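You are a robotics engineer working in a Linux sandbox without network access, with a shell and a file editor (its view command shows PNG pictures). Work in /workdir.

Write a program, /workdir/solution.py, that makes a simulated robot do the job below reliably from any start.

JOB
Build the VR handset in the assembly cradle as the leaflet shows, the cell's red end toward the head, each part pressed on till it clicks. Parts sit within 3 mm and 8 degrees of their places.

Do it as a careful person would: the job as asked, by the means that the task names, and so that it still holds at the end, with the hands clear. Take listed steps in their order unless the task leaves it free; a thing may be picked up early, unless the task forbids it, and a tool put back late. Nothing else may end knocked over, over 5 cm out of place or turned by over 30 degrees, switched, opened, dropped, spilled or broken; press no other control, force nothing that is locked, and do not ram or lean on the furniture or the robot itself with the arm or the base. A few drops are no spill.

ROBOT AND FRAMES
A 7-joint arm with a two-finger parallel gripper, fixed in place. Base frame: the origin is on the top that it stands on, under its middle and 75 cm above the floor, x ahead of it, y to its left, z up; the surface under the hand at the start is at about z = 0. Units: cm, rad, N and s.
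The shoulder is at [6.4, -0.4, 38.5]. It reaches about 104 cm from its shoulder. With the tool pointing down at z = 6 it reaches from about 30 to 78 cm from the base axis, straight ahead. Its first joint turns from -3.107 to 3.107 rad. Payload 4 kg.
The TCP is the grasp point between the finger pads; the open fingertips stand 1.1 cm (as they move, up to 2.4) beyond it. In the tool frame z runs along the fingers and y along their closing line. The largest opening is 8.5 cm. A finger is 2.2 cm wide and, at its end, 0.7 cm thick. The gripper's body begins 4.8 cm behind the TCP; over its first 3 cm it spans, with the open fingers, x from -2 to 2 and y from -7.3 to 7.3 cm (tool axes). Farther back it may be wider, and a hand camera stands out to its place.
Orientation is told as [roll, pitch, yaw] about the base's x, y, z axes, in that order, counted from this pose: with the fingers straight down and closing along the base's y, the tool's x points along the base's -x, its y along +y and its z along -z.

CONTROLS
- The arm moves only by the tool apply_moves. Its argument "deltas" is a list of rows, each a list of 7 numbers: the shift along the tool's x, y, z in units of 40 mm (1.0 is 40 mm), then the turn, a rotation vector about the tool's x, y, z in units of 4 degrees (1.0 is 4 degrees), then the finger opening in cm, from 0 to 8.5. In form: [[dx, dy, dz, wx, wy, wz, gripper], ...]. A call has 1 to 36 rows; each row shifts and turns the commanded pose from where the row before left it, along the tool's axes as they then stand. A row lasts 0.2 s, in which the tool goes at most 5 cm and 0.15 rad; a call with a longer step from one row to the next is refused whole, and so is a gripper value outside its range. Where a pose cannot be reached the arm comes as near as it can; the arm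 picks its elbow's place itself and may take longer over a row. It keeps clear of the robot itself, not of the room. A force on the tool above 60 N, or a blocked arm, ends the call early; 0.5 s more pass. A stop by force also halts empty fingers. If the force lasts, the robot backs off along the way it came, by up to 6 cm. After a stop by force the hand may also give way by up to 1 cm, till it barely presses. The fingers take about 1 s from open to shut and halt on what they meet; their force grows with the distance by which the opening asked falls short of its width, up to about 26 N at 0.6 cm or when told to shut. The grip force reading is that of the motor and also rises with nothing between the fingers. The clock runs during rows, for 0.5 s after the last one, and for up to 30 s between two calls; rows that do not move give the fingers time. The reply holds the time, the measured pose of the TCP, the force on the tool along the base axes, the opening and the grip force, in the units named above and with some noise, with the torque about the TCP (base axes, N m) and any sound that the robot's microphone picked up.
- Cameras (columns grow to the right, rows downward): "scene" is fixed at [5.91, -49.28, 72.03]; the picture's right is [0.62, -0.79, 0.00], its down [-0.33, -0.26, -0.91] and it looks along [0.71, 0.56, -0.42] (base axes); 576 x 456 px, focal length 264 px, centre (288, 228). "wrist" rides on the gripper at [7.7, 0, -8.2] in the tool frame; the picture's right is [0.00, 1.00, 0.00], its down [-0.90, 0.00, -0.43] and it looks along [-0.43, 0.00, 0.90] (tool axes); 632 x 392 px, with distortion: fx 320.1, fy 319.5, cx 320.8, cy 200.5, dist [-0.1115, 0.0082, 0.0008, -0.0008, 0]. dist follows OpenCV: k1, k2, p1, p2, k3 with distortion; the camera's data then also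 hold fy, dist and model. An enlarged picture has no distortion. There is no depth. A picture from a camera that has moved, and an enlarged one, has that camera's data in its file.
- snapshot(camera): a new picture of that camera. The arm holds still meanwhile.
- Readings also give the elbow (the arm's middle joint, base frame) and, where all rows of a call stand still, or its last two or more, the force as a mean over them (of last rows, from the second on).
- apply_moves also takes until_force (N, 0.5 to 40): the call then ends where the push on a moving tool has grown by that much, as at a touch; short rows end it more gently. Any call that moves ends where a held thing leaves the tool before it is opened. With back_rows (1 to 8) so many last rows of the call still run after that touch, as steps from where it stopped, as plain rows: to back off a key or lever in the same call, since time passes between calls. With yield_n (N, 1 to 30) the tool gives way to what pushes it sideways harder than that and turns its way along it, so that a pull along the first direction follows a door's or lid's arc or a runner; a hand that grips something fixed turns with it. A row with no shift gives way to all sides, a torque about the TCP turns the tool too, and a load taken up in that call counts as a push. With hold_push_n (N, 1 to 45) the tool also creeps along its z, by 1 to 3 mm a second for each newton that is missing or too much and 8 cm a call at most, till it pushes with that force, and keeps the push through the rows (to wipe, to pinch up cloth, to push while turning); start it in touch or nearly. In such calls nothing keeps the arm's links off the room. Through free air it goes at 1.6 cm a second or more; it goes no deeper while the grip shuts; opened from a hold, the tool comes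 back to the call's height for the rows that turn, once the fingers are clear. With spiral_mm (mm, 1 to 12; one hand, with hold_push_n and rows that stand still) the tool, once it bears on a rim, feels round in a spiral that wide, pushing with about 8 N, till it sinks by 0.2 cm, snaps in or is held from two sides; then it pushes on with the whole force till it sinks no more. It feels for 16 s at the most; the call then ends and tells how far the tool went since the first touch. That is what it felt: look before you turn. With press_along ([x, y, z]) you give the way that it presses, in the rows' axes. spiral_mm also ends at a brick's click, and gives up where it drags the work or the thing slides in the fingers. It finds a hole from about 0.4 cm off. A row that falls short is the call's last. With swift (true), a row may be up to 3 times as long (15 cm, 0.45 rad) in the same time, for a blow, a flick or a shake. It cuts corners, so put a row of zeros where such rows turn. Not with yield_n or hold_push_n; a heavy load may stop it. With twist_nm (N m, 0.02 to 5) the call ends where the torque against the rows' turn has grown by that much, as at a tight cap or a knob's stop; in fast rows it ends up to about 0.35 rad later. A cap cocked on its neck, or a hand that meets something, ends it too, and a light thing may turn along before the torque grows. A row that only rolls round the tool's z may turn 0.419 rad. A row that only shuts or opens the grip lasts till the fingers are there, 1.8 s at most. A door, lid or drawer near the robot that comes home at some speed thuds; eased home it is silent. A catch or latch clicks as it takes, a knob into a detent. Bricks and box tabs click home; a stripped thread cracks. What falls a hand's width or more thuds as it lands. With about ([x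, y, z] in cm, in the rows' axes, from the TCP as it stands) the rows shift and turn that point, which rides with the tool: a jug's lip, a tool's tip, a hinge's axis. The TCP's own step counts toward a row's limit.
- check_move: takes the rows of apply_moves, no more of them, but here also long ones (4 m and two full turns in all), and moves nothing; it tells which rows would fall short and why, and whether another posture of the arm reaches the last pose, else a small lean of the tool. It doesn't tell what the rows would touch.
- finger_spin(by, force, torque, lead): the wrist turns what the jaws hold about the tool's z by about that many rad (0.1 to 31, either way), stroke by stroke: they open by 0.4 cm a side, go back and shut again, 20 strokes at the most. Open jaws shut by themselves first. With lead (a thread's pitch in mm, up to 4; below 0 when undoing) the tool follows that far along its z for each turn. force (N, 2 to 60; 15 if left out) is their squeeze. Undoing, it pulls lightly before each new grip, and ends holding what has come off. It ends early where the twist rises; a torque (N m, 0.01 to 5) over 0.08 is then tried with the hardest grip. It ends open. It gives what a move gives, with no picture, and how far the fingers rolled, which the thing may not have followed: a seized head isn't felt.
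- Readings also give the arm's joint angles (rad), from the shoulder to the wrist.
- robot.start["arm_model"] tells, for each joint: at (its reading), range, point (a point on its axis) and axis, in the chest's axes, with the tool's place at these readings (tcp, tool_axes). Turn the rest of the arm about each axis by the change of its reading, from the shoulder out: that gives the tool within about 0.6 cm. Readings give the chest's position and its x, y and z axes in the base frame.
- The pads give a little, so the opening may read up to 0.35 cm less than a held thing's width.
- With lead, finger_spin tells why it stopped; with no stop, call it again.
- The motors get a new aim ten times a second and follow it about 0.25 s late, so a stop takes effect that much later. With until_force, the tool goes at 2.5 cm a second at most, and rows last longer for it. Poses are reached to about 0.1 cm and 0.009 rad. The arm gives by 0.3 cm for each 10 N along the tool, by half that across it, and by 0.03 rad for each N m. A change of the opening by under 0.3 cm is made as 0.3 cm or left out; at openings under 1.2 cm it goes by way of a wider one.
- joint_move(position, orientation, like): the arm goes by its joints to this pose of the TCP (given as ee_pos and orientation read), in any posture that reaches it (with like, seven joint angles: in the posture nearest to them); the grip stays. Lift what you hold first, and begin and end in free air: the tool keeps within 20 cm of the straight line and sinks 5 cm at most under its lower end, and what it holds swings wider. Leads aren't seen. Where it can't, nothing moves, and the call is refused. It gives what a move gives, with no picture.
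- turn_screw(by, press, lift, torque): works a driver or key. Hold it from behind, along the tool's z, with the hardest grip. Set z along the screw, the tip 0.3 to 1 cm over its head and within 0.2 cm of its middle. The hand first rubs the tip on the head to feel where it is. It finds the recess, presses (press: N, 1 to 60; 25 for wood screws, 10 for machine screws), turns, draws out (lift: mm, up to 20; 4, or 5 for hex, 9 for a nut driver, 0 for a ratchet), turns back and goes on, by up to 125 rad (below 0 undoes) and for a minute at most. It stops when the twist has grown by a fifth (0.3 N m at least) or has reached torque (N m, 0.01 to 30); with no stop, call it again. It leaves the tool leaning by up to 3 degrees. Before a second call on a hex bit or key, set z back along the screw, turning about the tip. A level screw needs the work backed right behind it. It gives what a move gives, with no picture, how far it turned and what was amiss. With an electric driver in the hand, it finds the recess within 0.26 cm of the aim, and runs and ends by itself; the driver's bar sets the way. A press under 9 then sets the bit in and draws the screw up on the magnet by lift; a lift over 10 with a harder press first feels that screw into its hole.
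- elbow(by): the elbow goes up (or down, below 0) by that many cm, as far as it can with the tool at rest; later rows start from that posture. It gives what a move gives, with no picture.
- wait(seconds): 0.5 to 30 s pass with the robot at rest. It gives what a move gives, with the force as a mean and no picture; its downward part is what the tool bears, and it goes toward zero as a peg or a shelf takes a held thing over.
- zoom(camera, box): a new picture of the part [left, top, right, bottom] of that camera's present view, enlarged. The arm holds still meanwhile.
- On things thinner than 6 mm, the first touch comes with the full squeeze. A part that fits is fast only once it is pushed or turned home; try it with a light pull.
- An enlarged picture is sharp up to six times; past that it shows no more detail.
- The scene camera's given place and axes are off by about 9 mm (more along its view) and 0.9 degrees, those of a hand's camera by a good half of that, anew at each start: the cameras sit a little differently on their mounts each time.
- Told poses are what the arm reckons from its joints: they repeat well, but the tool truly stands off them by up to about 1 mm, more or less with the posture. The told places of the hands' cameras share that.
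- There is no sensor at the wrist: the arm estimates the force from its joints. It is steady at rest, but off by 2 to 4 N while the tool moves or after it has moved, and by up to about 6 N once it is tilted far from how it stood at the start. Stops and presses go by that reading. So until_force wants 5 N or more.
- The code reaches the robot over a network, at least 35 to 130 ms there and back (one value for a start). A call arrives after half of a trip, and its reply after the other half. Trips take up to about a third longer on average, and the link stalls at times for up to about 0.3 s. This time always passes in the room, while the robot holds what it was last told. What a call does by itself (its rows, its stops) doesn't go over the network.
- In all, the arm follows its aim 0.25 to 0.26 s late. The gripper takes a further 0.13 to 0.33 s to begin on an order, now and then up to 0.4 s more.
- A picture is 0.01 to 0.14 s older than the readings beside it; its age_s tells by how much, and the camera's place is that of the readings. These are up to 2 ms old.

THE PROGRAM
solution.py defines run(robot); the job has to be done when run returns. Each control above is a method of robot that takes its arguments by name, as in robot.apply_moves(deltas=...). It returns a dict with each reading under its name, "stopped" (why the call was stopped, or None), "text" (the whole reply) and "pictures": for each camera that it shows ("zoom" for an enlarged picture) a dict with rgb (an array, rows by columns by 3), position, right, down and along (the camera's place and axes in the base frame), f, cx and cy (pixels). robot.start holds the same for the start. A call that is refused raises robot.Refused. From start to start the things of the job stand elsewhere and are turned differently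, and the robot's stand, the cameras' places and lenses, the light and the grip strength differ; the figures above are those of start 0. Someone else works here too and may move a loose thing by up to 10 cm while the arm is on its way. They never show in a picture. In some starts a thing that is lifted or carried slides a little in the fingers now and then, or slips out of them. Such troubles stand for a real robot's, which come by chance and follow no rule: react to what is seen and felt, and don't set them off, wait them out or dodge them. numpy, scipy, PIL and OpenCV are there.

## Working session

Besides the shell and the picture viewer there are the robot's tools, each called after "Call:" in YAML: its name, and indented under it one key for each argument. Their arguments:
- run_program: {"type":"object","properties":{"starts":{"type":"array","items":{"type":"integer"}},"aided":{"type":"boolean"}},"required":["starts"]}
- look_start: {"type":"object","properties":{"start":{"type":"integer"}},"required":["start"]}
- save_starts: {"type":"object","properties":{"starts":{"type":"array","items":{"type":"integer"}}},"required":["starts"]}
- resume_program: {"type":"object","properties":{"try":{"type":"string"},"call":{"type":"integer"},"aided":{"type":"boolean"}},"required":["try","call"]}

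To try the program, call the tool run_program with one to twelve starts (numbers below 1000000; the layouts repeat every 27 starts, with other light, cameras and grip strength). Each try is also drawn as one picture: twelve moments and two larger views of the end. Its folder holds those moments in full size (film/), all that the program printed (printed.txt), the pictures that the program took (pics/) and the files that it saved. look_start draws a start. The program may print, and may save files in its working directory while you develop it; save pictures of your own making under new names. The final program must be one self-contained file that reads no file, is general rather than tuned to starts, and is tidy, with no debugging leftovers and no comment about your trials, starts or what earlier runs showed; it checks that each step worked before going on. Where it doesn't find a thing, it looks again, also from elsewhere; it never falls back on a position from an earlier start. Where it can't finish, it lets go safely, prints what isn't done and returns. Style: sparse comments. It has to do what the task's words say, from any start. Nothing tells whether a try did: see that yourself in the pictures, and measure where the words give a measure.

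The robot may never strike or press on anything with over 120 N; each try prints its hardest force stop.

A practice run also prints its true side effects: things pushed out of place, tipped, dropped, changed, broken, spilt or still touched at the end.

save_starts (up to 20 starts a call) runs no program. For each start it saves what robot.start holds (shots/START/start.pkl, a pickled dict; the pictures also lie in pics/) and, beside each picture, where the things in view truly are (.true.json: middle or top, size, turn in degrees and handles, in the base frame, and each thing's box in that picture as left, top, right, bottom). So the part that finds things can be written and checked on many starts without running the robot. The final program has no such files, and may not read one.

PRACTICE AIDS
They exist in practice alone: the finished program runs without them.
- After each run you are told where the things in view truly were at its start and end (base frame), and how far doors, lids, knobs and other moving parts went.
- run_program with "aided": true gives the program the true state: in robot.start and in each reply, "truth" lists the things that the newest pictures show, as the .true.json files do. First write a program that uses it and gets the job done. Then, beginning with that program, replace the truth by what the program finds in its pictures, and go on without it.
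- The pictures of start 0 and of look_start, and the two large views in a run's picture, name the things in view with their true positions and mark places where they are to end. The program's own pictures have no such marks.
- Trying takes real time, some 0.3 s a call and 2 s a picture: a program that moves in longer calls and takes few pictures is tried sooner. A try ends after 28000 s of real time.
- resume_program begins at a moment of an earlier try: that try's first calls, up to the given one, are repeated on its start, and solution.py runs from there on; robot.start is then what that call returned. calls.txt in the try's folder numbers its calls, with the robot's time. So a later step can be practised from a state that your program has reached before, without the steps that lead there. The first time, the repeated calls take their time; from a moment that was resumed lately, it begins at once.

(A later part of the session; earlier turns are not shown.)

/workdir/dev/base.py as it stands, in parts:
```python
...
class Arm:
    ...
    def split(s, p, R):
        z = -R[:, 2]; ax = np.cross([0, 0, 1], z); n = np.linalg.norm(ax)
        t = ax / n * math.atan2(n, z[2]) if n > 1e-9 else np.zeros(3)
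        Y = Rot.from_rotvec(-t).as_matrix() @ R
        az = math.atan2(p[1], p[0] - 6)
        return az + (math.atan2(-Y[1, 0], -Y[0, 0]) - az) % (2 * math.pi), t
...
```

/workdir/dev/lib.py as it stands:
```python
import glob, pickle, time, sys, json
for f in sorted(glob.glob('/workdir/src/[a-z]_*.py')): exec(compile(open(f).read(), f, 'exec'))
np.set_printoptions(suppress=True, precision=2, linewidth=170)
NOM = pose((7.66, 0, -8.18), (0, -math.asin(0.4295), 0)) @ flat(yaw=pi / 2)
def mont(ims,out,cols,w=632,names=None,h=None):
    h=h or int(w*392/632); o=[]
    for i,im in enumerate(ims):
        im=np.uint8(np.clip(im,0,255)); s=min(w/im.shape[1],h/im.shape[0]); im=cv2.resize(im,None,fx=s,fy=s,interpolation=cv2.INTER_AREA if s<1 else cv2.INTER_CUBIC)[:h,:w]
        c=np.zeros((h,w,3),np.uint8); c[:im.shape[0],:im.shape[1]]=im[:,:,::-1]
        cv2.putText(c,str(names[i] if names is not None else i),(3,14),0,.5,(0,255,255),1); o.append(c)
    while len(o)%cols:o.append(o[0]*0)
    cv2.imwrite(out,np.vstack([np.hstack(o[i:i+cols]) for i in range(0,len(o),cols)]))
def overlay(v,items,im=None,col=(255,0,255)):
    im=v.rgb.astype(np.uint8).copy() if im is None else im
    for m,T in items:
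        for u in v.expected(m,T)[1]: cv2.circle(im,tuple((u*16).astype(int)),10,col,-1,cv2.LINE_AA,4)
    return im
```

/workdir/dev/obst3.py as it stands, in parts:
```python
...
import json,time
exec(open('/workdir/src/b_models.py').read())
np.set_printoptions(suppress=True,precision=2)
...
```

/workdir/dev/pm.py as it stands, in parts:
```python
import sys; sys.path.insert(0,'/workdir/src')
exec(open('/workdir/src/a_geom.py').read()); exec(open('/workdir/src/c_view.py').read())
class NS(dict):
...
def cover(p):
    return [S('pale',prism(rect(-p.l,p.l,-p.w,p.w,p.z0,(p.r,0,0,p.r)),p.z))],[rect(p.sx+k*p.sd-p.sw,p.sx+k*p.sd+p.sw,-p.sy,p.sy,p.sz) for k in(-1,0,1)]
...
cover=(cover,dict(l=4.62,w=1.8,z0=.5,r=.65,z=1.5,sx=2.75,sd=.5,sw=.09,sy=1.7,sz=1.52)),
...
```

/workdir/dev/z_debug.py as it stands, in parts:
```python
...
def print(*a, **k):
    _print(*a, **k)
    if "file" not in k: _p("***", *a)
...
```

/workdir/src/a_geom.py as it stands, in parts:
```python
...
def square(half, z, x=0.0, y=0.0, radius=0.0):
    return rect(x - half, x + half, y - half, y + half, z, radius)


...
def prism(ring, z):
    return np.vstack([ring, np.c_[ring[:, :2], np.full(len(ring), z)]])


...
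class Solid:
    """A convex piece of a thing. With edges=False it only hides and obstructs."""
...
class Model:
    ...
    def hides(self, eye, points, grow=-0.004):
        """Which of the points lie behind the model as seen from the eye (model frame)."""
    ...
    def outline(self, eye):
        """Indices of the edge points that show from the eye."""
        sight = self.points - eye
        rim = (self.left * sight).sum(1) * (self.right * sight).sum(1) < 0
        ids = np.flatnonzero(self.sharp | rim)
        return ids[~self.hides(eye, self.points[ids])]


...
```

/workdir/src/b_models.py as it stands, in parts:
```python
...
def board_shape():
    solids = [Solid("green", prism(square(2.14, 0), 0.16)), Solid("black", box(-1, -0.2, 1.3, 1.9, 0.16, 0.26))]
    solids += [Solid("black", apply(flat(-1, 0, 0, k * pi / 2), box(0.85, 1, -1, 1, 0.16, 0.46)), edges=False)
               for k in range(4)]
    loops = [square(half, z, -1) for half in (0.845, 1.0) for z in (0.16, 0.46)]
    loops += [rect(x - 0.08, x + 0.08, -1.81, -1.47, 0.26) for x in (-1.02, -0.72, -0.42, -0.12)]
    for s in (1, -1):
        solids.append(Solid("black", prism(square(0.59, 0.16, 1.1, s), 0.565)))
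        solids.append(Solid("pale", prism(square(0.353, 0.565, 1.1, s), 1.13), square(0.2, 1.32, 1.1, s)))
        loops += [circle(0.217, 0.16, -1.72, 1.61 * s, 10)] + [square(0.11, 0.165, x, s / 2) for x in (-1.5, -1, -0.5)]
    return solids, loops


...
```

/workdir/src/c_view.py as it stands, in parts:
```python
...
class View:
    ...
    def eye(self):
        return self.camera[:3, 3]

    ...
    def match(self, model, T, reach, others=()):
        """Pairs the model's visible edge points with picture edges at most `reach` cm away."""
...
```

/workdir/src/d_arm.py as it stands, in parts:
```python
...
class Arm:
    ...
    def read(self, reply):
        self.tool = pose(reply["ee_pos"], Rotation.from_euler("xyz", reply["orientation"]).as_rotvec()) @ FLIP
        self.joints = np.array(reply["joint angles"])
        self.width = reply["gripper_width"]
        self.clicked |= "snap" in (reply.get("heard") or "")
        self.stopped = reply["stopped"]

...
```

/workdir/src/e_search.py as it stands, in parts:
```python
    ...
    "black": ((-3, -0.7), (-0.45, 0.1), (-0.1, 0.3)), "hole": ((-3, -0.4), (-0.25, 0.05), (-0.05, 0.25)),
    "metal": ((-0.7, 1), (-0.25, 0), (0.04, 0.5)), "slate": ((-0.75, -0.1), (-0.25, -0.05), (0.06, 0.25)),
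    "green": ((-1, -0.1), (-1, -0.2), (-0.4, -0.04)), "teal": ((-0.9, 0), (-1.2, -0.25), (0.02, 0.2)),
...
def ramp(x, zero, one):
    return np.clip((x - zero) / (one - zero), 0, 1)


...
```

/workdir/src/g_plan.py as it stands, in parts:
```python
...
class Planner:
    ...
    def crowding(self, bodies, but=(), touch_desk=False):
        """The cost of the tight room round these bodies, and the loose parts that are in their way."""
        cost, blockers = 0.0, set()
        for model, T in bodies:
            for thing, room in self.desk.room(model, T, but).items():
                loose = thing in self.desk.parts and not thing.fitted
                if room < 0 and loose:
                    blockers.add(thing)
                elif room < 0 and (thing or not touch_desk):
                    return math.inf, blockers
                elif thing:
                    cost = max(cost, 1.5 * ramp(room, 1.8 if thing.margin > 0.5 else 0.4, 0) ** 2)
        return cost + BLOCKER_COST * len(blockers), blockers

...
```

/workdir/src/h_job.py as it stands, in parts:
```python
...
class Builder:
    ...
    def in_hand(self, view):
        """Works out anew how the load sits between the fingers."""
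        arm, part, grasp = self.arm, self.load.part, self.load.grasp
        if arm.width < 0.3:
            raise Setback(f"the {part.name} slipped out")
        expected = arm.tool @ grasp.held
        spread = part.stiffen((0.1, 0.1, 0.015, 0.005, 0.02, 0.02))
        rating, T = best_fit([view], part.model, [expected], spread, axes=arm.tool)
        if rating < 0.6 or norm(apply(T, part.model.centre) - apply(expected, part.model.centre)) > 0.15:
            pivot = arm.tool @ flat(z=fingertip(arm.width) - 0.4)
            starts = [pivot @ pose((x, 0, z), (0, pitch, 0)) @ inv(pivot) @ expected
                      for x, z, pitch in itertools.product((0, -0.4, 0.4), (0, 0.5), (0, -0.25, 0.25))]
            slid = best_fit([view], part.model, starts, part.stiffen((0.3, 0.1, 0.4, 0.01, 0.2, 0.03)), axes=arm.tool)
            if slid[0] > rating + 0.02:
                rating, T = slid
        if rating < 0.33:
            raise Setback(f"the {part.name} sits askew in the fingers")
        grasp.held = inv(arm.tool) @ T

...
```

View /workdir/view/a.png

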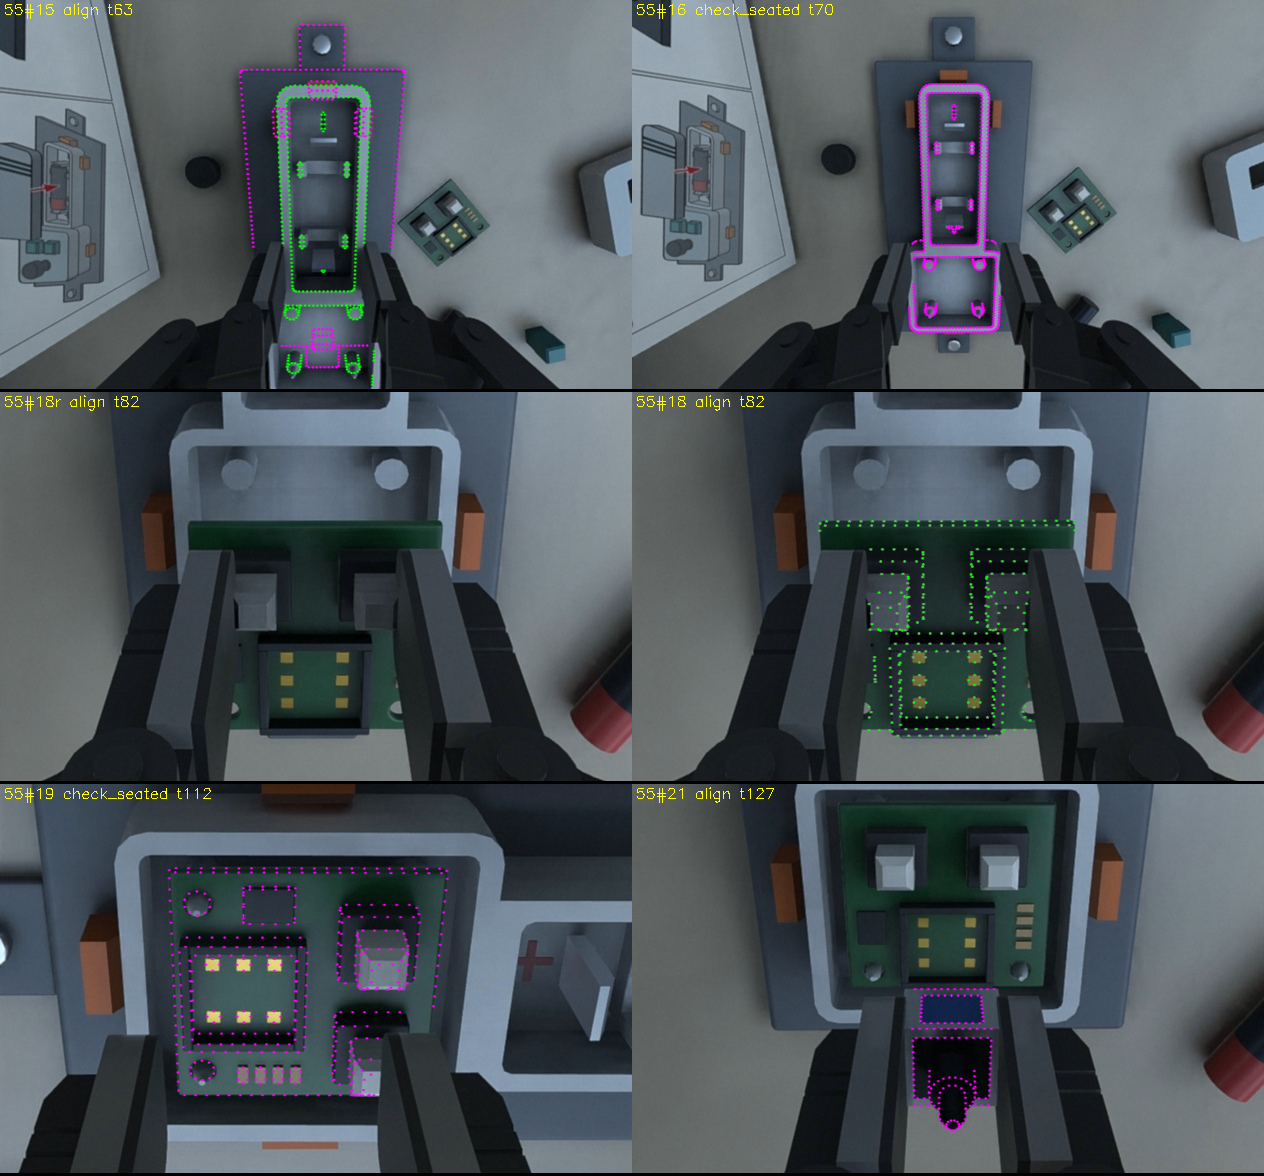

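```bash
cd /workdir && python3 - <<'EOF'
import re
def sub(f,a,b):
    s=open(f).read(); assert s.count(a)==1,(f,a,s.count(a)); open(f,'w').write(s.replace(a,b))
sub('src/a_geom.py','''        ids = np.flatnonzero(self.sharp | rim)
        return ids[~self.hides(eye, self.points[ids])]''','''        ids = np.flatnonzero(self.sharp | rim)
        return ids[~self.hides(eye, self.points[ids] + sight[ids] * (set(self.skin) == {"black"}))]''')
sub('src/a_geom.py','"""Indices of the edge points that show from the eye."""','"""Indices of the edge points that show from the eye; of an all black thing, only its silhouette."""')
sub('src/b_models.py','solids.append(Solid("pale", prism(square(0.353','solids.append(Solid("shade", prism(square(0.353')
sub('src/e_search.py',''' "slate": ((-0.75, -0.1), (-0.25, -0.05), (0.06, 0.25)),''','')
sub('src/g_plan.py','''                    cost = max(cost, 1.5 * ramp(room, 1.8 if thing.margin > 0.5 else 0.4, 0) ** 2)''','''                    tall = thing.margin > 0.5
                    cost = max(cost, (1.5 if loose or tall else 0.3) * ramp(room, 1.8 if tall else 0.4, 0) ** 2)''')
sub('src/h_job.py','if slid[0] > rating + 0.02:','if slid[0] > rating + 0.05:')
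EOF
dev/build.sh src/*.py dev/z_debug.py
```

```text
(no output)
```

Call:
run_program:
  starts: [54,56,57,58,59,60,61,62,63,65,66,67]

```text
start 54: the program ran to its end; ended at 221 s after 134 calls; force stops 0; side effects: none; picture: runs/023_start54/film.png
truly, at the start (base frame, cm): lower shell middle [64.8, 1.1, 1.0], turned 111.0 degrees; circuit board middle [31.7, 34.1, 0.7], turned -29.0 degrees; stick module middle [26.1, 17.4, 1.2], turned 17.0 degrees; square key middle [50.0, 22.9, 1.0], turned 96.0 degrees; square key middle [21.3, 19.2, 1.0], turned 159.0 degrees; face plate middle [28.6, 27.5, 0.9], turned 22.0 degrees; thumb cap middle [42.0, 1.9, 0.8], turned 65.0 degrees; battery cell middle [45.0, 9.1, 0.7], turned -131.0 degrees; battery cover middle [74.2, 13.2, 0.8], turned 92.0 degrees
truly, at the end (base frame, cm): lower shell middle [40.1, 18.5, 1.6], turned 0.0 degrees; circuit board middle [32.6, 33.7, 0.7], turned -29.0 degrees; stick module middle [26.1, 17.4, 1.2], turned 17.0 degrees; square key middle [50.0, 22.9, 1.0], turned 96.0 degrees; square key middle [21.3, 19.2, 1.0], turned 159.0 degrees; face plate middle [28.6, 27.5, 0.9], turned 22.0 degrees; thumb cap middle [42.0, 1.9, 0.8], turned 65.0 degrees; battery cell middle [45.0, 9.1, 0.7], turned -131.0 degrees; battery cover middle [74.2, 13.2, 0.8], turned 92.0 degrees; leaflet middle [57.6, 36.1, 14.2], turned -3.0 degrees; parts rest middle [16.5, 11.5, 0.8], turned 0.0 degrees; blue binder middle [81.5, 18.5, 9.2], turned 0.0 degrees
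truly, parts that move: right black folder cover flap turns from 0 (shut) to 180 (open) degrees: -0 at the start, -0 to -0 on the way, -0 at the end
lower shell: fitted
circuit board: the fingers did not close on the circuit board as they should
circuit board: the fingers did not close on the circuit board as they should
circuit board: no way to take the circuit board
circuit board: no way to take the circuit board
circuit board: no way to take the circuit board
circuit board: no way to take the circuit board
circuit board: no way to take the circuit board
circuit board: no way to take the circuit board
circuit board: no way to take the circuit board
circuit board: no way to take the circuit board
circuit board: no way to take the circuit board
circuit board: no way to take the circuit board
circuit board: no way to take the circuit board
circuit board: no way to take the circuit board
Stopped, as the circuit board would not go in. Not fitted: circuit board, stick module, first key, second key, face plate, thumb cap, cell, battery cover.
cpu 56

start 56: the program ran to its end; ended at 312 s after 218 calls; force stops 0; side effects: none; picture: runs/023_start56/film.png
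truly, at the start (base frame, cm): lower shell middle [53.1, -2.3, 1.0], turned -5.0 degrees; circuit board middle [39.6, 17.1, 1.0], turned -56.0 degrees; stick module middle [24.5, 27.0, 1.2], turned 8.0 degrees; square key middle [23.0, 23.2, 1.0], turned -101.0 degrees; square key middle [27.0, 33.1, 1.0], turned -150.0 degrees; face plate middle [25.5, 3.7, 0.9], turned -41.0 degrees; thumb cap middle [36.7, -0.9, 0.8], turned 49.0 degrees; battery cell middle [12.0, 30.6, 0.7], turned 5.0 degrees; battery cover middle [66.1, 20.8, 0.8], turned -93.0 degrees; leaflet middle [57.1, 41.5, 14.2], turned -1.0 degrees; blue binder middle [81.5, 23.5, 9.2], turned 0.0 degrees; green binder middle [85.9, 23.5, 9.2], turned 0.0 degrees
truly, at the end (base frame, cm): lower shell middle [40.2, 23.5, 1.6], turned 0.0 degrees; circuit board middle [35.6, 23.5, 2.5], turned 0.0 degrees; stick module middle [34.6, 23.5, 3.2], turned 0.0 degrees; square key middle [36.7, 22.5, 3.4], turned -90.0 degrees; square key middle [36.7, 24.5, 3.4], turned -90.0 degrees; face plate middle [35.6, 23.5, 2.8], turned 0.0 degrees; thumb cap middle [34.6, 23.5, 4.6], turned 47.0 degrees; battery cover middle [43.1, 23.5, 2.7], turned 0.0 degrees; leaflet middle [57.1, 41.5, 14.2], turned -1.0 degrees; parts rest middle [16.5, 16.5, 0.8], turned 0.0 degrees; blue binder middle [81.5, 23.5, 9.2], turned 0.0 degrees
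lower shell: fitted
circuit board: fitted
stick module: fitted
first key: fitted
second key: fitted
face plate: fitted
thumb cap: the thumb cap does not enter its seat
thumb cap: fitted
cell: fitted
battery cover: fitted
The handset is built.
cpu 34

start 57: the program ran to its end; ended at 394 s after 250 calls; force stops 0; side effects: none; picture: runs/023_start57/film.png
truly, at the start (base frame, cm): lower shell middle [64.6, 12.1, 1.0], turned 99.0 degrees; circuit board middle [40.1, 11.8, 0.7], turned -89.0 degrees; square key middle [34.2, 32.7, 1.0], turned 85.0 degrees; face plate middle [31.7, 7.9, 0.9], turned -11.0 degrees; thumb cap middle [55.1, 15.9, 0.8], turned 170.0 degrees; battery cell middle [32.3, 39.2, 0.7], turned 131.0 degrees; battery cover middle [63.3, 29.2, 0.8], turned -107.0 degrees; leaflet middle [59.2, 46.1, 14.2], turned 1.0 degrees; parts rest middle [21.5, 21.5, 0.8], turned 0.0 degrees
truly, at the end (base frame, cm): lower shell middle [45.2, 28.4, 1.6], turned 0.0 degrees; circuit board middle [40.5, 28.4, 2.5], turned 0.0 degrees; stick module middle [39.5, 28.4, 3.2], turned 0.0 degrees; square key middle [41.6, 29.4, 3.4], turned 90.0 degrees; square key middle [41.6, 27.4, 3.4], turned -180.0 degrees; face plate middle [40.5, 28.4, 2.8], turned 0.0 degrees; thumb cap middle [39.5, 28.4, 4.6], turned 167.0 degrees; battery cover middle [48.1, 28.4, 2.7], turned 0.0 degrees; leaflet middle [59.2, 46.1, 14.2], turned 1.0 degrees; parts rest middle [21.5, 21.5, 0.8], turned 0.0 degrees; blue binder middle [86.5, 28.5, 9.2], turned 0.0 degrees
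truly, parts that move: right black folder cover flap turns from 0 (shut) to 180 (open) degrees: -0 at the start, -0 to -0 on the way, -0 at the end
lower shell: fitted
circuit board: fitted
stick module: fitted
first key: fitted
second key: fitted
face plate: fitted
thumb cap: the thumb cap did not click
thumb cap: no way to take the thumb cap
thumb cap: no way to take the thumb cap
thumb cap: fitted
cell: the cell sits askew in the fingers
cell: fitted
battery cover: fitted
The handset is built.
cpu 66

start 58: the program ran to its end; ended at 679 s after 406 calls; force stops 0; side effects: none; picture: runs/023_start58/film.png
truly, at the start (base frame, cm): lower shell middle [54.8, 3.3, 1.0], turned -54.0 degrees; circuit board middle [19.9, 30.8, 1.6], turned 149.0 degrees; stick module middle [36.2, 31.6, 1.2], turned 103.0 degrees; square key middle [4.4, 22.1, 1.0], turned 70.0 degrees; square key middle [28.4, 32.0, 1.0], turned -85.0 degrees; face plate middle [25.8, 14.4, 0.9], turned -113.0 degrees; battery cell middle [37.4, 13.8, 0.7], turned -36.0 degrees; battery cover middle [58.4, 25.7, 0.8], turned -161.0 degrees; blue binder middle [76.5, 23.5, 9.2], turned 0.0 degrees; leaflet middle [52.7, 41.0, 14.2], turned -2.0 degrees; green binder middle [80.9, 23.5, 9.2], turned 0.0 degrees; orange binder middle [85.3, 23.5, 9.2], turned 0.0 degrees; red binder middle [89.7, 23.5, 9.2], turned 0.0 degrees
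truly, at the end (base frame, cm): lower shell middle [35.2, 23.4, 1.6], turned 0.0 degrees; circuit board middle [30.5, 23.5, 2.5], turned 0.0 degrees; stick module middle [29.5, 23.5, 3.2], turned 180.0 degrees; square key middle [31.6, 22.5, 3.4], turned 90.0 degrees; square key middle [31.6, 24.5, 3.4], turned -90.0 degrees; face plate middle [30.5, 23.5, 2.8], turned 0.0 degrees; thumb cap middle [41.1, 11.5, 0.9], turned 45.0 degrees; battery cell middle [47.1, -0.4, 0.7], turned 0.0 degrees; battery cover middle [57.2, 13.4, 0.8], turned -45.0 degrees; leaflet middle [52.7, 41.0, 14.2], turned -2.0 degrees; parts rest middle [11.5, 16.5, 0.8], turned 0.0 degrees; blue binder middle [76.5, 23.5, 9.2], turned 0.0 degrees
lower shell: fitted
circuit board: the circuit board is not where it was
circuit board: the fingers did not close on the circuit board as they should
circuit board: the circuit board is not where it was
circuit board: fitted
stick module: fitted
first key: fitted
second key: the second key is not where it was
second key: fitted
face plate: fitted
thumb cap: no way to take the thumb cap
thumb cap: the thumb cap is not where it was
thumb cap: the thumb cap is not where it was
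thumb cap: the thumb cap is not where it was
thumb cap: the thumb cap is not where it was
Stopped, as the thumb cap would not go in. Not fitted: thumb cap, cell, battery cover.
cpu 93

start 59: the program ran to its end; ended at 349 s after 224 calls; force stops 0; side effects: none; picture: runs/023_start59/film.png
truly, at the start (base frame, cm): lower shell middle [66.5, 4.9, 1.0], turned 152.0 degrees; circuit board middle [53.5, 12.2, 1.0], turned 40.0 degrees; stick module middle [36.8, 10.7, 1.2], turned 152.0 degrees; square key middle [41.8, 12.0, 1.0], turned -26.0 degrees; face plate middle [66.9, 21.8, 0.9], turned 92.0 degrees; thumb cap middle [48.6, -3.1, 0.8], turned 156.0 degrees; battery cell middle [49.4, 4.8, 0.7], turned -166.0 degrees; battery cover middle [81.4, 12.8, 0.8], turned -47.0 degrees
truly, at the end (base frame, cm): lower shell middle [50.2, 18.5, 1.6], turned 0.0 degrees; circuit board middle [45.6, 18.5, 2.5], turned 0.0 degrees; stick module middle [44.6, 18.5, 3.2], turned 90.0 degrees; square key middle [46.7, 19.5, 3.4], turned -91.0 degrees; square key middle [46.7, 17.5, 3.4], turned 0.0 degrees; face plate middle [45.6, 18.5, 2.8], turned 0.0 degrees; thumb cap middle [44.6, 18.5, 4.6], turned 155.0 degrees; battery cover middle [53.2, 18.5, 2.7], turned 0.0 degrees; leaflet middle [60.9, 34.3, 14.2], turned -2.0 degrees; parts rest middle [26.5, 11.5, 0.8], turned 0.0 degrees; blue binder middle [91.5, 18.5, 9.2], turned 0.0 degrees
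lower shell: fitted
circuit board: fitted
stick module: fitted
first key: fitted
second key: the second key is not where it was
second key: fitted
face plate: fitted
thumb cap: fitted
cell: fitted
battery cover: fitted
The handset is built.
cpu 31

start 60: the program ran to its end; ended at 557 s after 303 calls; force stops 0; side effects: none; picture: runs/023_start60/film.png
truly, at the start (base frame, cm): lower shell middle [48.3, -27.0, 1.0], turned -41.0 degrees; circuit board middle [28.2, 26.7, 0.7], turned -122.0 degrees; stick module middle [47.0, 5.8, 1.2], turned 153.0 degrees; square key middle [9.3, 27.1, 1.0], turned -151.0 degrees; face plate middle [24.0, -10.3, 0.9], turned 175.0 degrees; thumb cap middle [36.8, -10.9, 0.8], turned 119.0 degrees; battery cell middle [25.3, 18.8, 0.7], turned 42.0 degrees; battery cover middle [53.3, -14.5, 0.8], turned -122.0 degrees; leaflet middle [62.1, 3.7, 14.2], turned -44.0 degrees; ballpoint pen middle [55.0, 49.8, 6.4], turned 135.0 degrees; ballpoint pen middle [56.7, 51.5, 6.4], turned 135.0 degrees; pen pot middle [56.2, 49.9, 4.9], turned 135.0 degrees
truly, at the end (base frame, cm): lower shell middle [38.0, 2.4, 1.6], turned -45.0 degrees; circuit board middle [34.7, 5.7, 2.5], turned -45.0 degrees; stick module middle [34.0, 6.4, 3.2], turned 45.0 degrees; square key middle [36.2, 5.6, 3.4], turned 45.0 degrees; square key middle [34.7, 4.2, 3.4], turned 135.0 degrees; face plate middle [34.7, 5.7, 2.8], turned -45.0 degrees; thumb cap middle [34.0, 6.4, 4.6], turned 33.0 degrees; battery cover middle [40.0, 0.3, 2.7], turned -45.0 degrees; leaflet middle [62.1, 3.7, 14.2], turned -44.0 degrees; parts rest middle [16.3, 14.1, 0.8], turned -45.0 degrees; blue binder middle [67.2, -26.9,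 9.2], turned -45.0 degrees
truly, parts that move: right black folder cover flap turns from 0 (shut) to 180 (open) degrees: -0 at the start, -0 to -0 on the way, -0 at the end
lower shell: fitted
circuit board: the circuit board sits askew in the fingers
circuit board: the arm fell short of a pose
circuit board: the circuit board sits askew in the fingers
circuit board: fitted
stick module: the arm fell short of a pose
stick module: the arm fell short of a pose
stick module: the arm fell short of a pose
stick module: the arm fell short of a pose
stick module: fitted
first key: fitted
second key: fitted
face plate: fitted
thumb cap: the thumb cap did not click
thumb cap: no way to take the thumb cap
thumb cap: no way to take the thumb cap
thumb cap: no way to take the thumb cap
thumb cap: no way to take the thumb cap
thumb cap: no way to take the thumb cap
thumb cap: fitted
cell: fitted
battery cover: fitted
The handset is built.
cpu 105

start 61: the program ran to its end; ended at 322 s after 203 calls; force stops 0; side effects: none; picture: runs/023_start61/film.png
truly, at the start (base frame, cm): lower shell middle [69.4, 15.3, 1.0], turned -114.0 degrees; circuit board middle [23.6, 12.3, 1.6], turned 154.0 degrees; stick module middle [30.7, 18.7, 1.2], turned 50.0 degrees; square key middle [47.6, 35.4, 1.0], turned 119.0 degrees; square key middle [35.2, 33.2, 1.0], turned -84.0 degrees; face plate middle [57.9, 34.9, 0.9], turned -83.0 degrees; thumb cap middle [72.8, 28.9, 0.8], turned 108.0 degrees; battery cell middle [9.3, 35.9, 0.7], turned -173.0 degrees; battery cover middle [44.6, 12.8, 0.8], turned 100.0 degrees; leaflet middle [62.2, 46.4, 14.2], turned -1.0 degrees; parts rest middle [20.8, 14.8, 0.8], turned -34.0 degrees; pen pot middle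 [24.5, 75.0, 4.9], turned 180.0 degrees; label printer plug middle [4.5, 61.5, 3.2], turned 180.0 degrees
truly, at the end (base frame, cm): lower shell middle [45.2, 28.5, 1.6], turned -1.0 degrees; circuit board middle [40.5, 28.5, 2.5], turned 0.0 degrees; stick module middle [39.5, 28.5, 3.2], turned 0.0 degrees; square key middle [41.6, 27.5, 3.4], turned -91.0 degrees; square key middle [41.6, 29.5, 3.4], turned -91.0 degrees; face plate middle [40.5, 28.5, 2.8], turned -1.0 degrees; thumb cap middle [39.5, 28.5, 4.6], turned 108.0 degrees; battery cover middle [48.1, 28.4, 2.7], turned -1.0 degrees; leaflet middle [62.2, 46.4, 14.2], turned -1.0 degrees; parts rest middle [20.8, 14.8, 0.8], turned -34.0 degrees; blue binder middle [86.5, 28.5, 9.2], turned 0.0 degrees
truly, parts that move: right black folder cover flap turns from 0 (shut) to 180 (open) degrees: -0 at the start, -0 to -0 on the way, -0 at the end
lower shell: fitted
circuit board: fitted
stick module: fitted
first key: no way to take the first key
first key: fitted
second key: fitted
face plate: fitted
thumb cap: fitted
cell: fitted
battery cover: fitted
The handset is built.
cpu 43

start 62: the program ran to its end; ended at 415 s after 273 calls; force stops 0; side effects: none; picture: runs/023_start62/film.png
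truly, at the start (base frame, cm): lower shell middle [69.3, 10.6, 1.0], turned 178.0 degrees; circuit board middle [43.1, 22.2, 1.0], turned 131.0 degrees; stick module middle [52.9, 23.1, 1.2], turned -42.0 degrees; square key middle [35.4, 10.4, 1.0], turned -18.0 degrees; square key middle [33.9, 19.2, 1.0], turned -138.0 degrees; face plate middle [21.9, 33.1, 0.9], turned 48.0 degrees; thumb cap middle [49.8, 17.9, 0.8], turned -70.0 degrees; battery cell middle [30.4, 26.4, 1.0], turned 85.0 degrees; battery cover middle [61.8, 31.9, 0.8], turned -163.0 degrees; leaflet middle [54.0, 46.2, 14.2], turned -2.0 degrees
truly, at the end (base frame, cm): lower shell middle [40.2, 28.5, 1.6], turned 0.0 degrees; circuit board middle [35.6, 28.5, 2.5], turned 0.0 degrees; square key middle [36.7, 27.5, 3.4], turned 90.0 degrees; square key middle [36.7, 29.5, 3.4], turned -180.0 degrees; face plate middle [35.6, 28.5, 2.8], turned 0.0 degrees; thumb cap middle [34.6, 28.5, 4.6], turned -70.0 degrees; battery cover middle [43.1, 28.5, 2.7], turned 0.0 degrees; leaflet middle [54.0, 46.2, 14.2], turned -2.0 degrees; parts rest middle [16.5, 21.5, 0.8], turned 0.0 degrees; blue binder middle [81.5, 28.5, 9.2], turned 0.0 degrees
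lower shell: fitted
circuit board: fitted
stick module: fitted
first key: fitted
second key: fitted
face plate: fitted
thumb cap: fitted
cell: the fingers did not close on the cell as they should
cell: the fingers did not close on the cell as they should
cell: the fingers did not close on the cell as they should
cell: the fingers did not close on the cell as they should
cell: the cell sits askew in the fingers
cell: fitted
battery cover: fitted
The handset is built.
cpu 53

start 63: the program ran to its end; ended at 309 s after 207 calls; force stops 0; side effects: none; picture: runs/023_start63/film.png
truly, at the start (base frame, cm): lower shell middle [65.0, 18.2, 1.0], turned 35.0 degrees; circuit board middle [36.9, 31.2, 0.7], turned 83.0 degrees; stick module middle [13.7, 36.5, 1.2], turned -85.0 degrees; square key middle [23.9, 34.2, 1.0], turned -126.0 degrees; square key middle [34.6, 36.8, 1.0], turned -8.0 degrees; face plate middle [39.7, 6.1, 0.9], turned -8.0 degrees; thumb cap middle [45.0, 31.8, 0.8], turned 170.0 degrees; battery cell middle [44.7, 23.6, 1.3], turned -3.0 degrees; battery cover middle [60.5, 2.0, 0.8], turned -145.0 degrees; leaflet middle [62.0, 40.8, 14.2], turned 0.0 degrees; parts rest middle [21.5, 16.5, 0.8], turned 0.0 degrees
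truly, at the end (base frame, cm): lower shell middle [45.2, 23.6, 1.6], turned 0.0 degrees; circuit board middle [40.6, 23.6, 2.5], turned 0.0 degrees; stick module middle [39.6, 23.6, 3.2], turned 90.0 degrees; square key middle [41.7, 22.6, 3.4], turned -90.0 degrees; square key middle [41.7, 24.6, 3.4], turned -90.0 degrees; face plate middle [40.6, 23.6, 2.8], turned 0.0 degrees; thumb cap middle [39.6, 23.6, 4.6], turned -99.0 degrees; battery cover middle [48.2, 23.6, 2.7], turned 0.0 degrees; leaflet middle [62.0, 40.8, 14.2], turned 0.0 degrees; parts rest middle [21.5, 16.5, 0.8], turned 0.0 degrees; blue binder middle [86.5, 23.5, 9.2], turned 0.0 degrees
truly, parts that move: right black folder cover flap turns from 0 (shut) to 180 (open) degrees: -0 at the start, -0 to -0 on the way, -0 at the end; printer lid turns from 0 (shut) to 105 (open) degrees: -0 at the start, -0 to -0 on the way, -0 at the end
lower shell: fitted
circuit board: fitted
stick module: fitted
first key: fitted
second key: fitted
face plate: fitted
thumb cap: fitted
cell: fitted
battery cover: fitted
The handset is built.
cpu 30

start 65: the program ran to its end; ended at 470 s after 231 calls; force stops 0; side effects: none; picture: runs/023_start65/film.png
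truly, at the start (base frame, cm): lower shell middle [35.9, -39.1, 1.0], turned 10.0 degrees; circuit board middle [35.1, 6.9, 0.7], turned -157.0 degrees; stick module middle [53.8, -15.1, 1.2], turned -151.0 degrees; square key middle [40.8, 3.3, 1.0], turned -54.0 degrees; square key middle [45.9, -8.3, 1.0], turned 162.0 degrees; face plate middle [30.0, -14.4, 1.0], turned 56.0 degrees; thumb cap middle [20.9, -18.4, 0.8], turned 126.0 degrees; battery cell middle [31.9, -24.5, 0.7], turned 43.0 degrees; battery cover middle [56.5, -30.6, 0.8], turned -143.0 degrees
truly, at the end (base frame, cm): lower shell middle [41.5, -15.3, 1.6], turned -45.0 degrees; circuit board middle [38.3, -12.0, 2.5], turned -45.0 degrees; stick module middle [37.6, -11.3, 3.2], turned -45.0 degrees; square key middle [40.8, 3.3, 1.0], turned -54.0 degrees; square key middle [45.9, -8.3, 1.0], turned 162.0 degrees; face plate middle [30.0, -14.4, 1.0], turned 56.0 degrees; thumb cap middle [20.9, -18.4, 0.8], turned 126.0 degrees; battery cell middle [31.9, -24.5, 0.7], turned 43.0 degrees; battery cover middle [56.5, -30.6, 0.8], turned -143.0 degrees; leaflet middle [63.9, -11.9, 14.2], turned -44.0 degrees; parts rest middle [19.8, -3.5, 0.8], turned -45.0 degrees; blue binder middle [70.7, -44.5, 9.2], turned -45.0 degrees
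truly, parts that move: right black folder cover flap turns from 0 (shut) to 180 (open) degrees: -0 at the start, -0 to -0 on the way, -0 at the end
lower shell: fitted
circuit board: the fingers did not close on the circuit board as they should
circuit board: the fingers did not close on the circuit board as they should
circuit board: the fingers did not close on the circuit board as they should
circuit board: the circuit board sits askew in the fingers
circuit board: fitted
stick module: fitted
first key: the first key is not where it was
first key: the first key is not where it was
first key: the first key is not where it was
first key: the first key is not where it was
first key: the first key is not where it was
first key: the first key is not where it was
first key: the first key is not where it was
first key: the first key is not where it was
first key: the first key is not where it was
first key: the first key is not where it was
first key: the first key is not where it was
first key: the first key is not where it was
first key: the first key is not where it was
first key: the first key is not where it was
Stopped, as the first key would not go in. Not fitted: first key, second key, face plate, thumb cap, cell, battery cover.
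cpu 63

start 66: the program ran to its end; ended at 352 s after 226 calls; force stops 0; side effects: none; picture: runs/023_start66/film.png
truly, at the start (base frame, cm): lower shell middle [69.2, 15.1, 1.0], turned 124.0 degrees; circuit board middle [44.0, 28.4, 1.3], turned -172.0 degrees; stick module middle [22.2, 28.8, 1.2], turned 162.0 degrees; square key middle [43.6, 33.8, 1.0], turned 106.0 degrees; square key middle [28.6, 29.0, 1.0], turned -178.0 degrees; face plate middle [54.9, 15.8, 0.9], turned -146.0 degrees; thumb cap middle [75.4, 28.2, 0.8], turned -69.0 degrees; battery cell middle [36.1, 22.5, 1.1], turned -94.0 degrees; battery cover middle [59.2, 30.5, 0.8], turned 153.0 degrees
truly, at the end (base frame, cm): lower shell middle [45.2, 28.6, 1.6], turned 0.0 degrees; circuit board middle [40.6, 28.6, 2.5], turned 0.0 degrees; stick module middle [39.6, 28.6, 3.2], turned 90.0 degrees; square key middle [41.7, 29.6, 3.4], turned 90.0 degrees; square key middle [41.7, 27.6, 3.4], turned -180.0 degrees; face plate middle [40.6, 28.6, 2.8], turned 0.0 degrees; thumb cap middle [39.6, 28.6, 4.6], turned -25.0 degrees; battery cover middle [48.1, 28.6, 2.7], turned 0.0 degrees; leaflet middle [62.3, 46.6, 14.2], turned -1.0 degrees; parts rest middle [21.5, 21.5, 0.8], turned 0.0 degrees; blue binder middle [86.5, 28.5, 9.2], turned 0.0 degrees
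truly, parts that move: right black folder cover flap turns from 0 (shut) to 180 (open) degrees: -0 at the start, -0 to -0 on the way, -0 at the end
lower shell: fitted
circuit board: fitted
stick module: fitted
first key: fitted
second key: fitted
face plate: fitted
thumb cap: fitted
cell: fitted
battery cover: fitted
The handset is built.
cpu 41

start 67: the program ran to its end; ended at 312 s after 201 calls; force stops 0; side effects: none; picture: runs/023_start67/film.png
truly, at the start (base frame, cm): lower shell middle [62.9, 25.1, 1.0], turned -35.0 degrees; circuit board middle [27.9, 13.9, 0.7], turned -27.0 degrees; stick module middle [29.0, 32.9, 1.2], turned 65.0 degrees; square key middle [30.5, 21.6, 1.0], turned -102.0 degrees; square key middle [37.2, 19.8, 1.0], turned 66.0 degrees; face plate middle [13.6, 37.1, 0.9], turned 132.0 degrees; thumb cap middle [56.8, 12.8, 0.8], turned 53.0 degrees; battery cell middle [36.2, 13.9, 0.7], turned 173.0 degrees; battery cover middle [48.3, 22.7, 0.8], turned -144.0 degrees; ballpoint pen middle [18.7, 74.1, 6.4], turned -180.0 degrees; label printer plug middle [-0.5, 61.5, 3.2], turned 180.0 degrees; ballpoint pen middle [18.7, 76.5, 6.4], turned 180.0 degrees; pen pot middle [19.5, 75.0, 4.9], turned 180.0 degrees; leaflet middle [48.8, 44.2, 14.2], turned 0.0 degrees; charging tray plug middle [-11.5, 61.5, 3.2], turned 180.0 degrees; parts rest middle [16.5, 21.5, 0.8], turned 0.0 degrees
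truly, at the end (base frame, cm): lower shell middle [40.2, 28.6, 1.6], turned 0.0 degrees; circuit board middle [35.6, 28.6, 2.5], turned 0.0 degrees; square key middle [36.7, 29.6, 3.4], turned 180.0 degrees; square key middle [36.7, 27.6, 3.4], turned 90.0 degrees; face plate middle [35.6, 28.6, 2.8], turned 0.0 degrees; thumb cap middle [34.6, 28.6, 4.6], turned 54.0 degrees; battery cover middle [43.2, 28.6, 2.7], turned 0.0 degrees; leaflet middle [48.8, 44.2, 14.2], turned 0.0 degrees; parts rest middle [16.5, 21.5, 0.8], turned 0.0 degrees; blue binder middle [81.5, 28.5, 9.2], turned 0.0 degrees
lower shell: fitted
circuit board: fitted
stick module: fitted
first key: fitted
second key: fitted
face plate: fitted
thumb cap: fitted
cell: fitted
battery cover: fitted
The handset is built.
cpu 32
```

```bash
cd /workdir; for s in 56 57; do echo == $s; sed -n '/MOVE thumb cap fits=True/,/thumb cap: fitted/p' runs/023_start$s/trace.txt | grep -v "recognise\|look at" | cut -c1-130 | head -34; done
```

```text
== 56
  189 MOVE thumb cap fits=True cost 0.1 open 3.3 blockers [] held [-0.    0.   -3.12  0.   -0.   -3.14]
  193 pick at [30.7  -0.03  6.71  0.02 -0.   -0.  ] j [ 0.53  0.9   0.78  2.35  1.66 -0.58 -1.66]
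  195 pick #34 thumb cap 0.89 [36.66 -0.88  0.01] y-0.1 t0.0 d [-0.08 -0.06  0.01  0.   -0.    0.  ]
  198 pick feel left 0.04 z3.12 F[-0.7, -0.4, 0.4] w3.29 g0.0 CLICK
  200 set_grip z3.12 F[-0.6, -0.5, 0.5] w1.49 g42.5 CLICK   
  204 fit at [37.01  0.69  9.98 -0.69  0.    0.  ] j [ 0.28  0.8  -0.58  2.1   0.92  0.51 -1.55]
  204 in_hand #35 thumb cap 0.52 [34.51 23.54  6.86] y-0.2 t0.3 d [-0.03  0.01  0.    0.    0.04  0.  ]
  204 in_hand #35 thumb cap 0.62 [34.56 23.51  7.17] y-0.2 t15.2 d [ 0.01 -0.02  0.3  -0.   14.86 -0.  ]
  204 align #35 assembly 0.72 [40.12 23.47  0.01] y0.0 t0.0 d [-0.01 -0.02  0.   -0.    0.04 -0.  ]
  209 fit feel left 0.87 z7.15 F[-0.6, 0.2, 1.2] w1.77 g42.9 
  210 in_hand #36 thumb cap 0.62 [34.44 23.46  6.87] y-0.1 t0.1 d [-0.03  0.02 -0.01 -0.   -0.04 -0.  ]
  210 align #36 assembly 0.12 [40.08 23.48  0.  ] y0.0 t0.0 d [-0.06 -0.01  0.   -0.    0.   -0.02]
  213 fit feel left 0.87 z7.15 F[1.0, 0.4, 0.7] w1.77 g42.9 
  215 in_hand #37 thumb cap 0.59 [34.53 23.45  6.83] y-0.3 t0.3 d [-0.    0.   -0.   -0.   -0.01 -0.  ]
  215 in_hand #37 thumb cap 0.95 [34.68 23.44  6.68] y-0.2 t15.8 d [  0.16  -0.    -0.15   0.01 -15.87   0.  ]
  215 align #37 assembly 0.11 [40.1  23.49  0.  ] y-0.0 t0.0 d [-0.04 -0.    0.   -0.   -0.   -0.03]
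  218 fit feel left 1.56 z8.12 F[-0.8, -0.6, 2.2] w1.77 g42.8 
  220 *** thumb cap: the thumb cap does not enter its seat
  220 set_grip z9.83 F[-1.8, -0.5, -0.2] w1.77 g43.2    
  222 let_go at [37.89  0.31  5.94 -0.31  0.    0.02] j [-0.06  0.9  -0.52  2.06  1.02  0.47 -1.25]
  225 lower feel left 0.24 z3.14 F[0.1, -1.0, 0.0] w1.77 g42.7 
  227 set_grip z3.13 F[0.2, -1.1, -0.5] w3.01 g0.1    
  230 sight thumb cap ['1.00 [41.9  11.47]', '1.00 [41.9  11.47]', '1.00 [41.9  11.47]']
  233 MOVE thumb cap fits=True cost 0.1 open 3.3 blockers [] held [ 0.    0.   -3.12  0.   -0.   -3.14]
  234 pick at [37.82  0.31  6.65 -0.29 -0.    0.  ] j [-0.04  0.87 -0.5   2.08  1.01  0.45 -1.24]
  234 pick #40 thumb cap 0.94 [42.05 11.45  0.01] y1.4 t0.0 d [ 0.   -0.02  0.01  0.   -0.    0.  ]
  238 pick feel left 0.06 z3.13 F[-1.5, 0.3, 0.8] w3.32 g0.0 
  240 set_grip z3.13 F[-2.0, 0.2, 0.6] w1.49 g42.7    
  243 fit at [36.93  0.69 10.04 -0.69  0.    0.  ] j [ 0.28  0.79 -0.57  2.11  0.91  0.51 -1.55]
  243 in_hand #41 thumb cap 0.99 [34.47 23.5   6.92] y-0.1 t0.1 d [ 0.02 -0.01  0.   -0.01 -0.23  0.  ]
  243 align #41 assembly 0.29 [40.2  23.51  0.  ] y0.1 t0.0 d [ 0.06  0.02 -0.   -0.    0.    0.05]
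  246 fit feel left 1.34 z8.01 F[-2.1, 0.1, 0.3] w1.77 g42.4 
  247 in_hand #42 thumb cap 0.93 [34.53 23.53  6.86] y0.3 t0.2 d [ 0.    0.    0.   -0.01 -0.17 -0.  ]
  247 align #42 assembly 0.74 [40.09 23.53  0.01] y-0.2 t0.0 d [-0.05  0.04  0.   -0.    0.04 -0.2 ]
== 57
  197 MOVE thumb cap fits=True cost 0.1 open 3.3 blockers [] held [ 0.    0.   -3.12 -0.   -0.   -3.14]
  200 pick at [51.55  0.31  6.64 -0.32  0.01  0.  ] j [ 0.34  0.93  0.05  1.61 -0.09  0.61 -0.25]
  200 pick #33 thumb cap 0.94 [55.05 15.9   0.01] y-0.4 t0.0 d [-0.15 -0.02  0.01 -0.   -0.    0.  ]
  203 pick feel left 0.05 z3.08 F[-0.8, 1.1, 0.2] w3.29 g0.1 CLICK
  204 set_grip z3.10 F[-1.6, 1.0, 0.5] w1.49 g37.6 CLICK   
  208 fit at [44.03  0.71  9.93 -0.71 -0.    0.01] j [ 0.77  0.77  0.1   1.88 -0.14  0.5  -0.58]
  208 in_hand #34 thumb cap 0.59 [39.49 28.58  6.81] y-0.3 t0.4 d [-0.01  0.04 -0.   -0.   -0.03  0.  ]
  208 in_hand #34 thumb cap 0.65 [38.8  28.55  6.33] y-0.3 t15.6 d [-0.7   0.01 -0.49 -0.   15.26 -0.  ]
  208 align #34 assembly 0.75 [45.14 28.49  0.  ] y0.2 t0.0 d [-0.02 -0.04  0.    0.    0.04  0.23]
  212 fit feel left 0.08 z7.15 F[0.8, 1.5, 0.6] w1.75 g38.1 
  213 press z7.14 F[1.5, 1.4, 0.4] w1.75 g38.0    
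  215 set_grip z7.09 F[0.2, 1.7, -1.0] w2.52 g0.1    
  218 press_from_above at [44.05  0.7   9.98 -0.7  -0.    0.  ] j [ 0.77  0.77  0.1   1.88 -0.14  0.5  -0.57]
  219 set_grip z9.97 F[-1.6, 1.5, 0.2] w0.0 g27.5    
  222 press_from_above feel left 0.09 z7.60 F[-0.5, 0.5, 2.5] w0.0 g28.0 
  223 press z7.59 F[-2.1, -0.9, 9.7] w0.0 g28.2    
  224 press z7.58 F[-3.1, -1.9, 14.2] w0.0 g28.2    
  224 press z7.58 F[-3.4, -2.1, 16.4] w0.0 g27.7    
  225 press z7.57 F[-4.0, -1.9, 20.2] w0.0 g28.1    
  226 press z7.56 F[-4.2, -2.3, 22.3] w0.0 g27.6    
  227 press z7.62 F[-0.2, 1.4, 1.2] w0.0 g27.4    
  230 set_grip z10.05 F[-0.6, -0.4, -2.3] w3.0 g0.1    
  230 *** thumb cap: the thumb cap did not click
  232 sight thumb cap ['0.40 [38.42 28.48]', '0.38 [38.43 28.41]', '0.38 [38.43 28.41]']
  238 triangulate #37 thumb cap 0.93 [40.34 28.55  5.97] y-176.9 t179.0
  238 triangulate #37 thumb cap 0.24 [39.02 28.38  0.5 ] y12.1 t65.9
  238 MOVE None
  238 *** thumb cap: no way to take the thumb cap
  254 sight thumb cap ['0.40 [38.36 28.35]', '0.40 [38.36 28.35]', '0.40 [38.36 28.35]']
  260 triangulate #40 thumb cap 0.94 [40.3  28.53  5.93] y-177.2 t178.7
  260 triangulate #40 thumb cap 0.28 [39.03 28.36  0.5 ] y13.1 t65.9
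  260 MOVE None
  260 *** thumb cap: no way to take the thumb cap
  275 sight thumb cap ['0.38 [38.34 28.37]', '0.38 [38.34 28.37]', '0.38 [38.34 28.37]']
```

```bash
cd /workdir && grep -h "in_hand" runs/023_start*/trace.txt | wc -l; for s in 54 56 57 58 59 60 61 62 63 65 66 67; do python3 - $s <<'EOF'
import re,sys
s=sys.argv[1]
for l in open(f'/workdir/runs/023_start{s}/trace.txt'):
    m=re.match(r'\s*(\d+) in_hand (#\d+) (.*?) (\d\.\d\d) .* d \[(.*)\]',l)
    if m:
        d=[float(x) for x in m[5].split()]
        if 'cap' not in m[3] and (float(m[4])<0.5 or max(map(abs,d[:3]))>0.13 or max(map(abs,d[3:]))>2): print(s,m[1],m[2],m[3],m[4],d)
EOF
done; rm -f view/a.png; python3 dev/dbg.py 3 500 56:35r,36r,37r,41r 57:34r 58:r 2>/dev/null || python3 dev/dbg.py 3 500 56:35r,36r,37r,41r 57:34r,37
```

```text
148
56 110 #23 stick module 0.30 [0.01, -0.01, 0.0, -0.01, -0.37, 0.13]
56 110 #23 stick module 0.72 [-0.03, -0.01, 0.14, 0.03, 0.2, 0.03]
57 162 #28 second key 0.94 [0.02, -0.14, -0.0, -0.41, -0.0, -0.04]
57 325 #48 cell 0.14 [0.02, 0.01, 0.01, 0.05, 0.32, -0.14]
57 325 #48 cell 0.15 [0.03, 0.01, 0.04, 0.05, 0.01, -0.18]
58 338 #74 second key 0.68 [-0.3, -0.02, -0.1, -0.08, 0.52, -0.08]
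58 416 #86 cell 0.49 [-0.09, -0.02, 0.0, -0.0, -0.56, -0.05]
58 459 #97 cell 0.35 [0.02, -0.02, 0.0, -0.0, -0.52, -0.05]
58 459 #97 cell 0.39 [0.11, -0.02, 0.12, -0.0, -1.71, -0.03]
59 185 #32 second key 0.42 [0.01, -0.07, -0.0, -0.1, 0.03, -0.43]
59 185 #32 second key 0.44 [0.01, -0.42, 0.01, -9.12, 0.03, -0.42]
60 112 #20 circuit board 0.25 [-0.04, 0.05, 0.0, 0.07, 0.22, 0.3]
60 112 #20 circuit board 0.25 [-0.03, 0.05, -0.02, 0.11, 0.16, 0.32]
60 154 #24 circuit board 0.27 [0.05, 0.06, -0.0, -0.03, 0.34, 0.1]
60 154 #24 circuit board 0.27 [0.05, 0.05, -0.02, -0.1, 0.34, 0.07]
60 180 #28 circuit board 0.38 [0.0, 0.05, -0.01, -0.09, 0.41, 0.53]
60 180 #28 circuit board 0.39 [0.02, 0.05, -0.03, -0.22, 0.11, 0.5]
60 225 #31 stick module 0.44 [0.04, -0.07, 0.02, -0.07, 0.3, 0.18]
60 225 #31 stick module 0.53 [-0.23, -0.08, -0.17, -0.09, 12.12, 0.1]
60 273 #37 first key 0.43 [0.02, -0.01, 0.0, 0.44, 0.02, 0.33]
60 273 #37 first key 0.45 [0.03, 0.08, 0.3, -17.17, -0.03, 0.62]
61 106 #22 circuit board 0.49 [0.02, -0.06, -0.0, -0.05, -0.39, -0.09]
61 106 #22 circuit board 0.48 [-0.07, -0.07, -0.18, -0.35, 0.68, 0.01]
62 162 #28 first key 0.55 [0.56, -0.0, 0.16, 0.07, -12.33, 0.03]
62 349 #56 cell 0.15 [-0.07, -0.01, 0.01, -0.01, 0.12, -0.1]
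62 349 #56 cell 0.20 [0.05, -0.02, 0.16, 0.02, -1.26, -0.31]
65 187 #32 circuit board 0.24 [0.05, -0.05, 0.01, -0.29, 0.03, 0.03]
65 187 #32 circuit board 0.32 [-0.03, 0.17, -0.41, 14.23, 0.66, 1.57]
65 213 #36 circuit board 0.47 [0.03, 0.03, -0.0, 0.17, -0.37, -0.22]
65 213 #36 circuit board 0.45 [0.03, 0.03, 0.0, 0.35, -0.41, -0.24]
66 93 #23 circuit board 0.43 [0.04, 0.02, -0.0, 0.09, 0.29, 0.07]
66 93 #23 circuit board 0.43 [0.04, 0.02, -0.01, 0.3, 0.27, 0.17]
66 136 #29 circuit board 0.39 [-0.0, -0.02, -0.0, -0.05, 0.03, -0.02]
66 136 #29 circuit board 0.40 [-0.02, -0.02, -0.02, -0.12, 0.16, -0.01]
```

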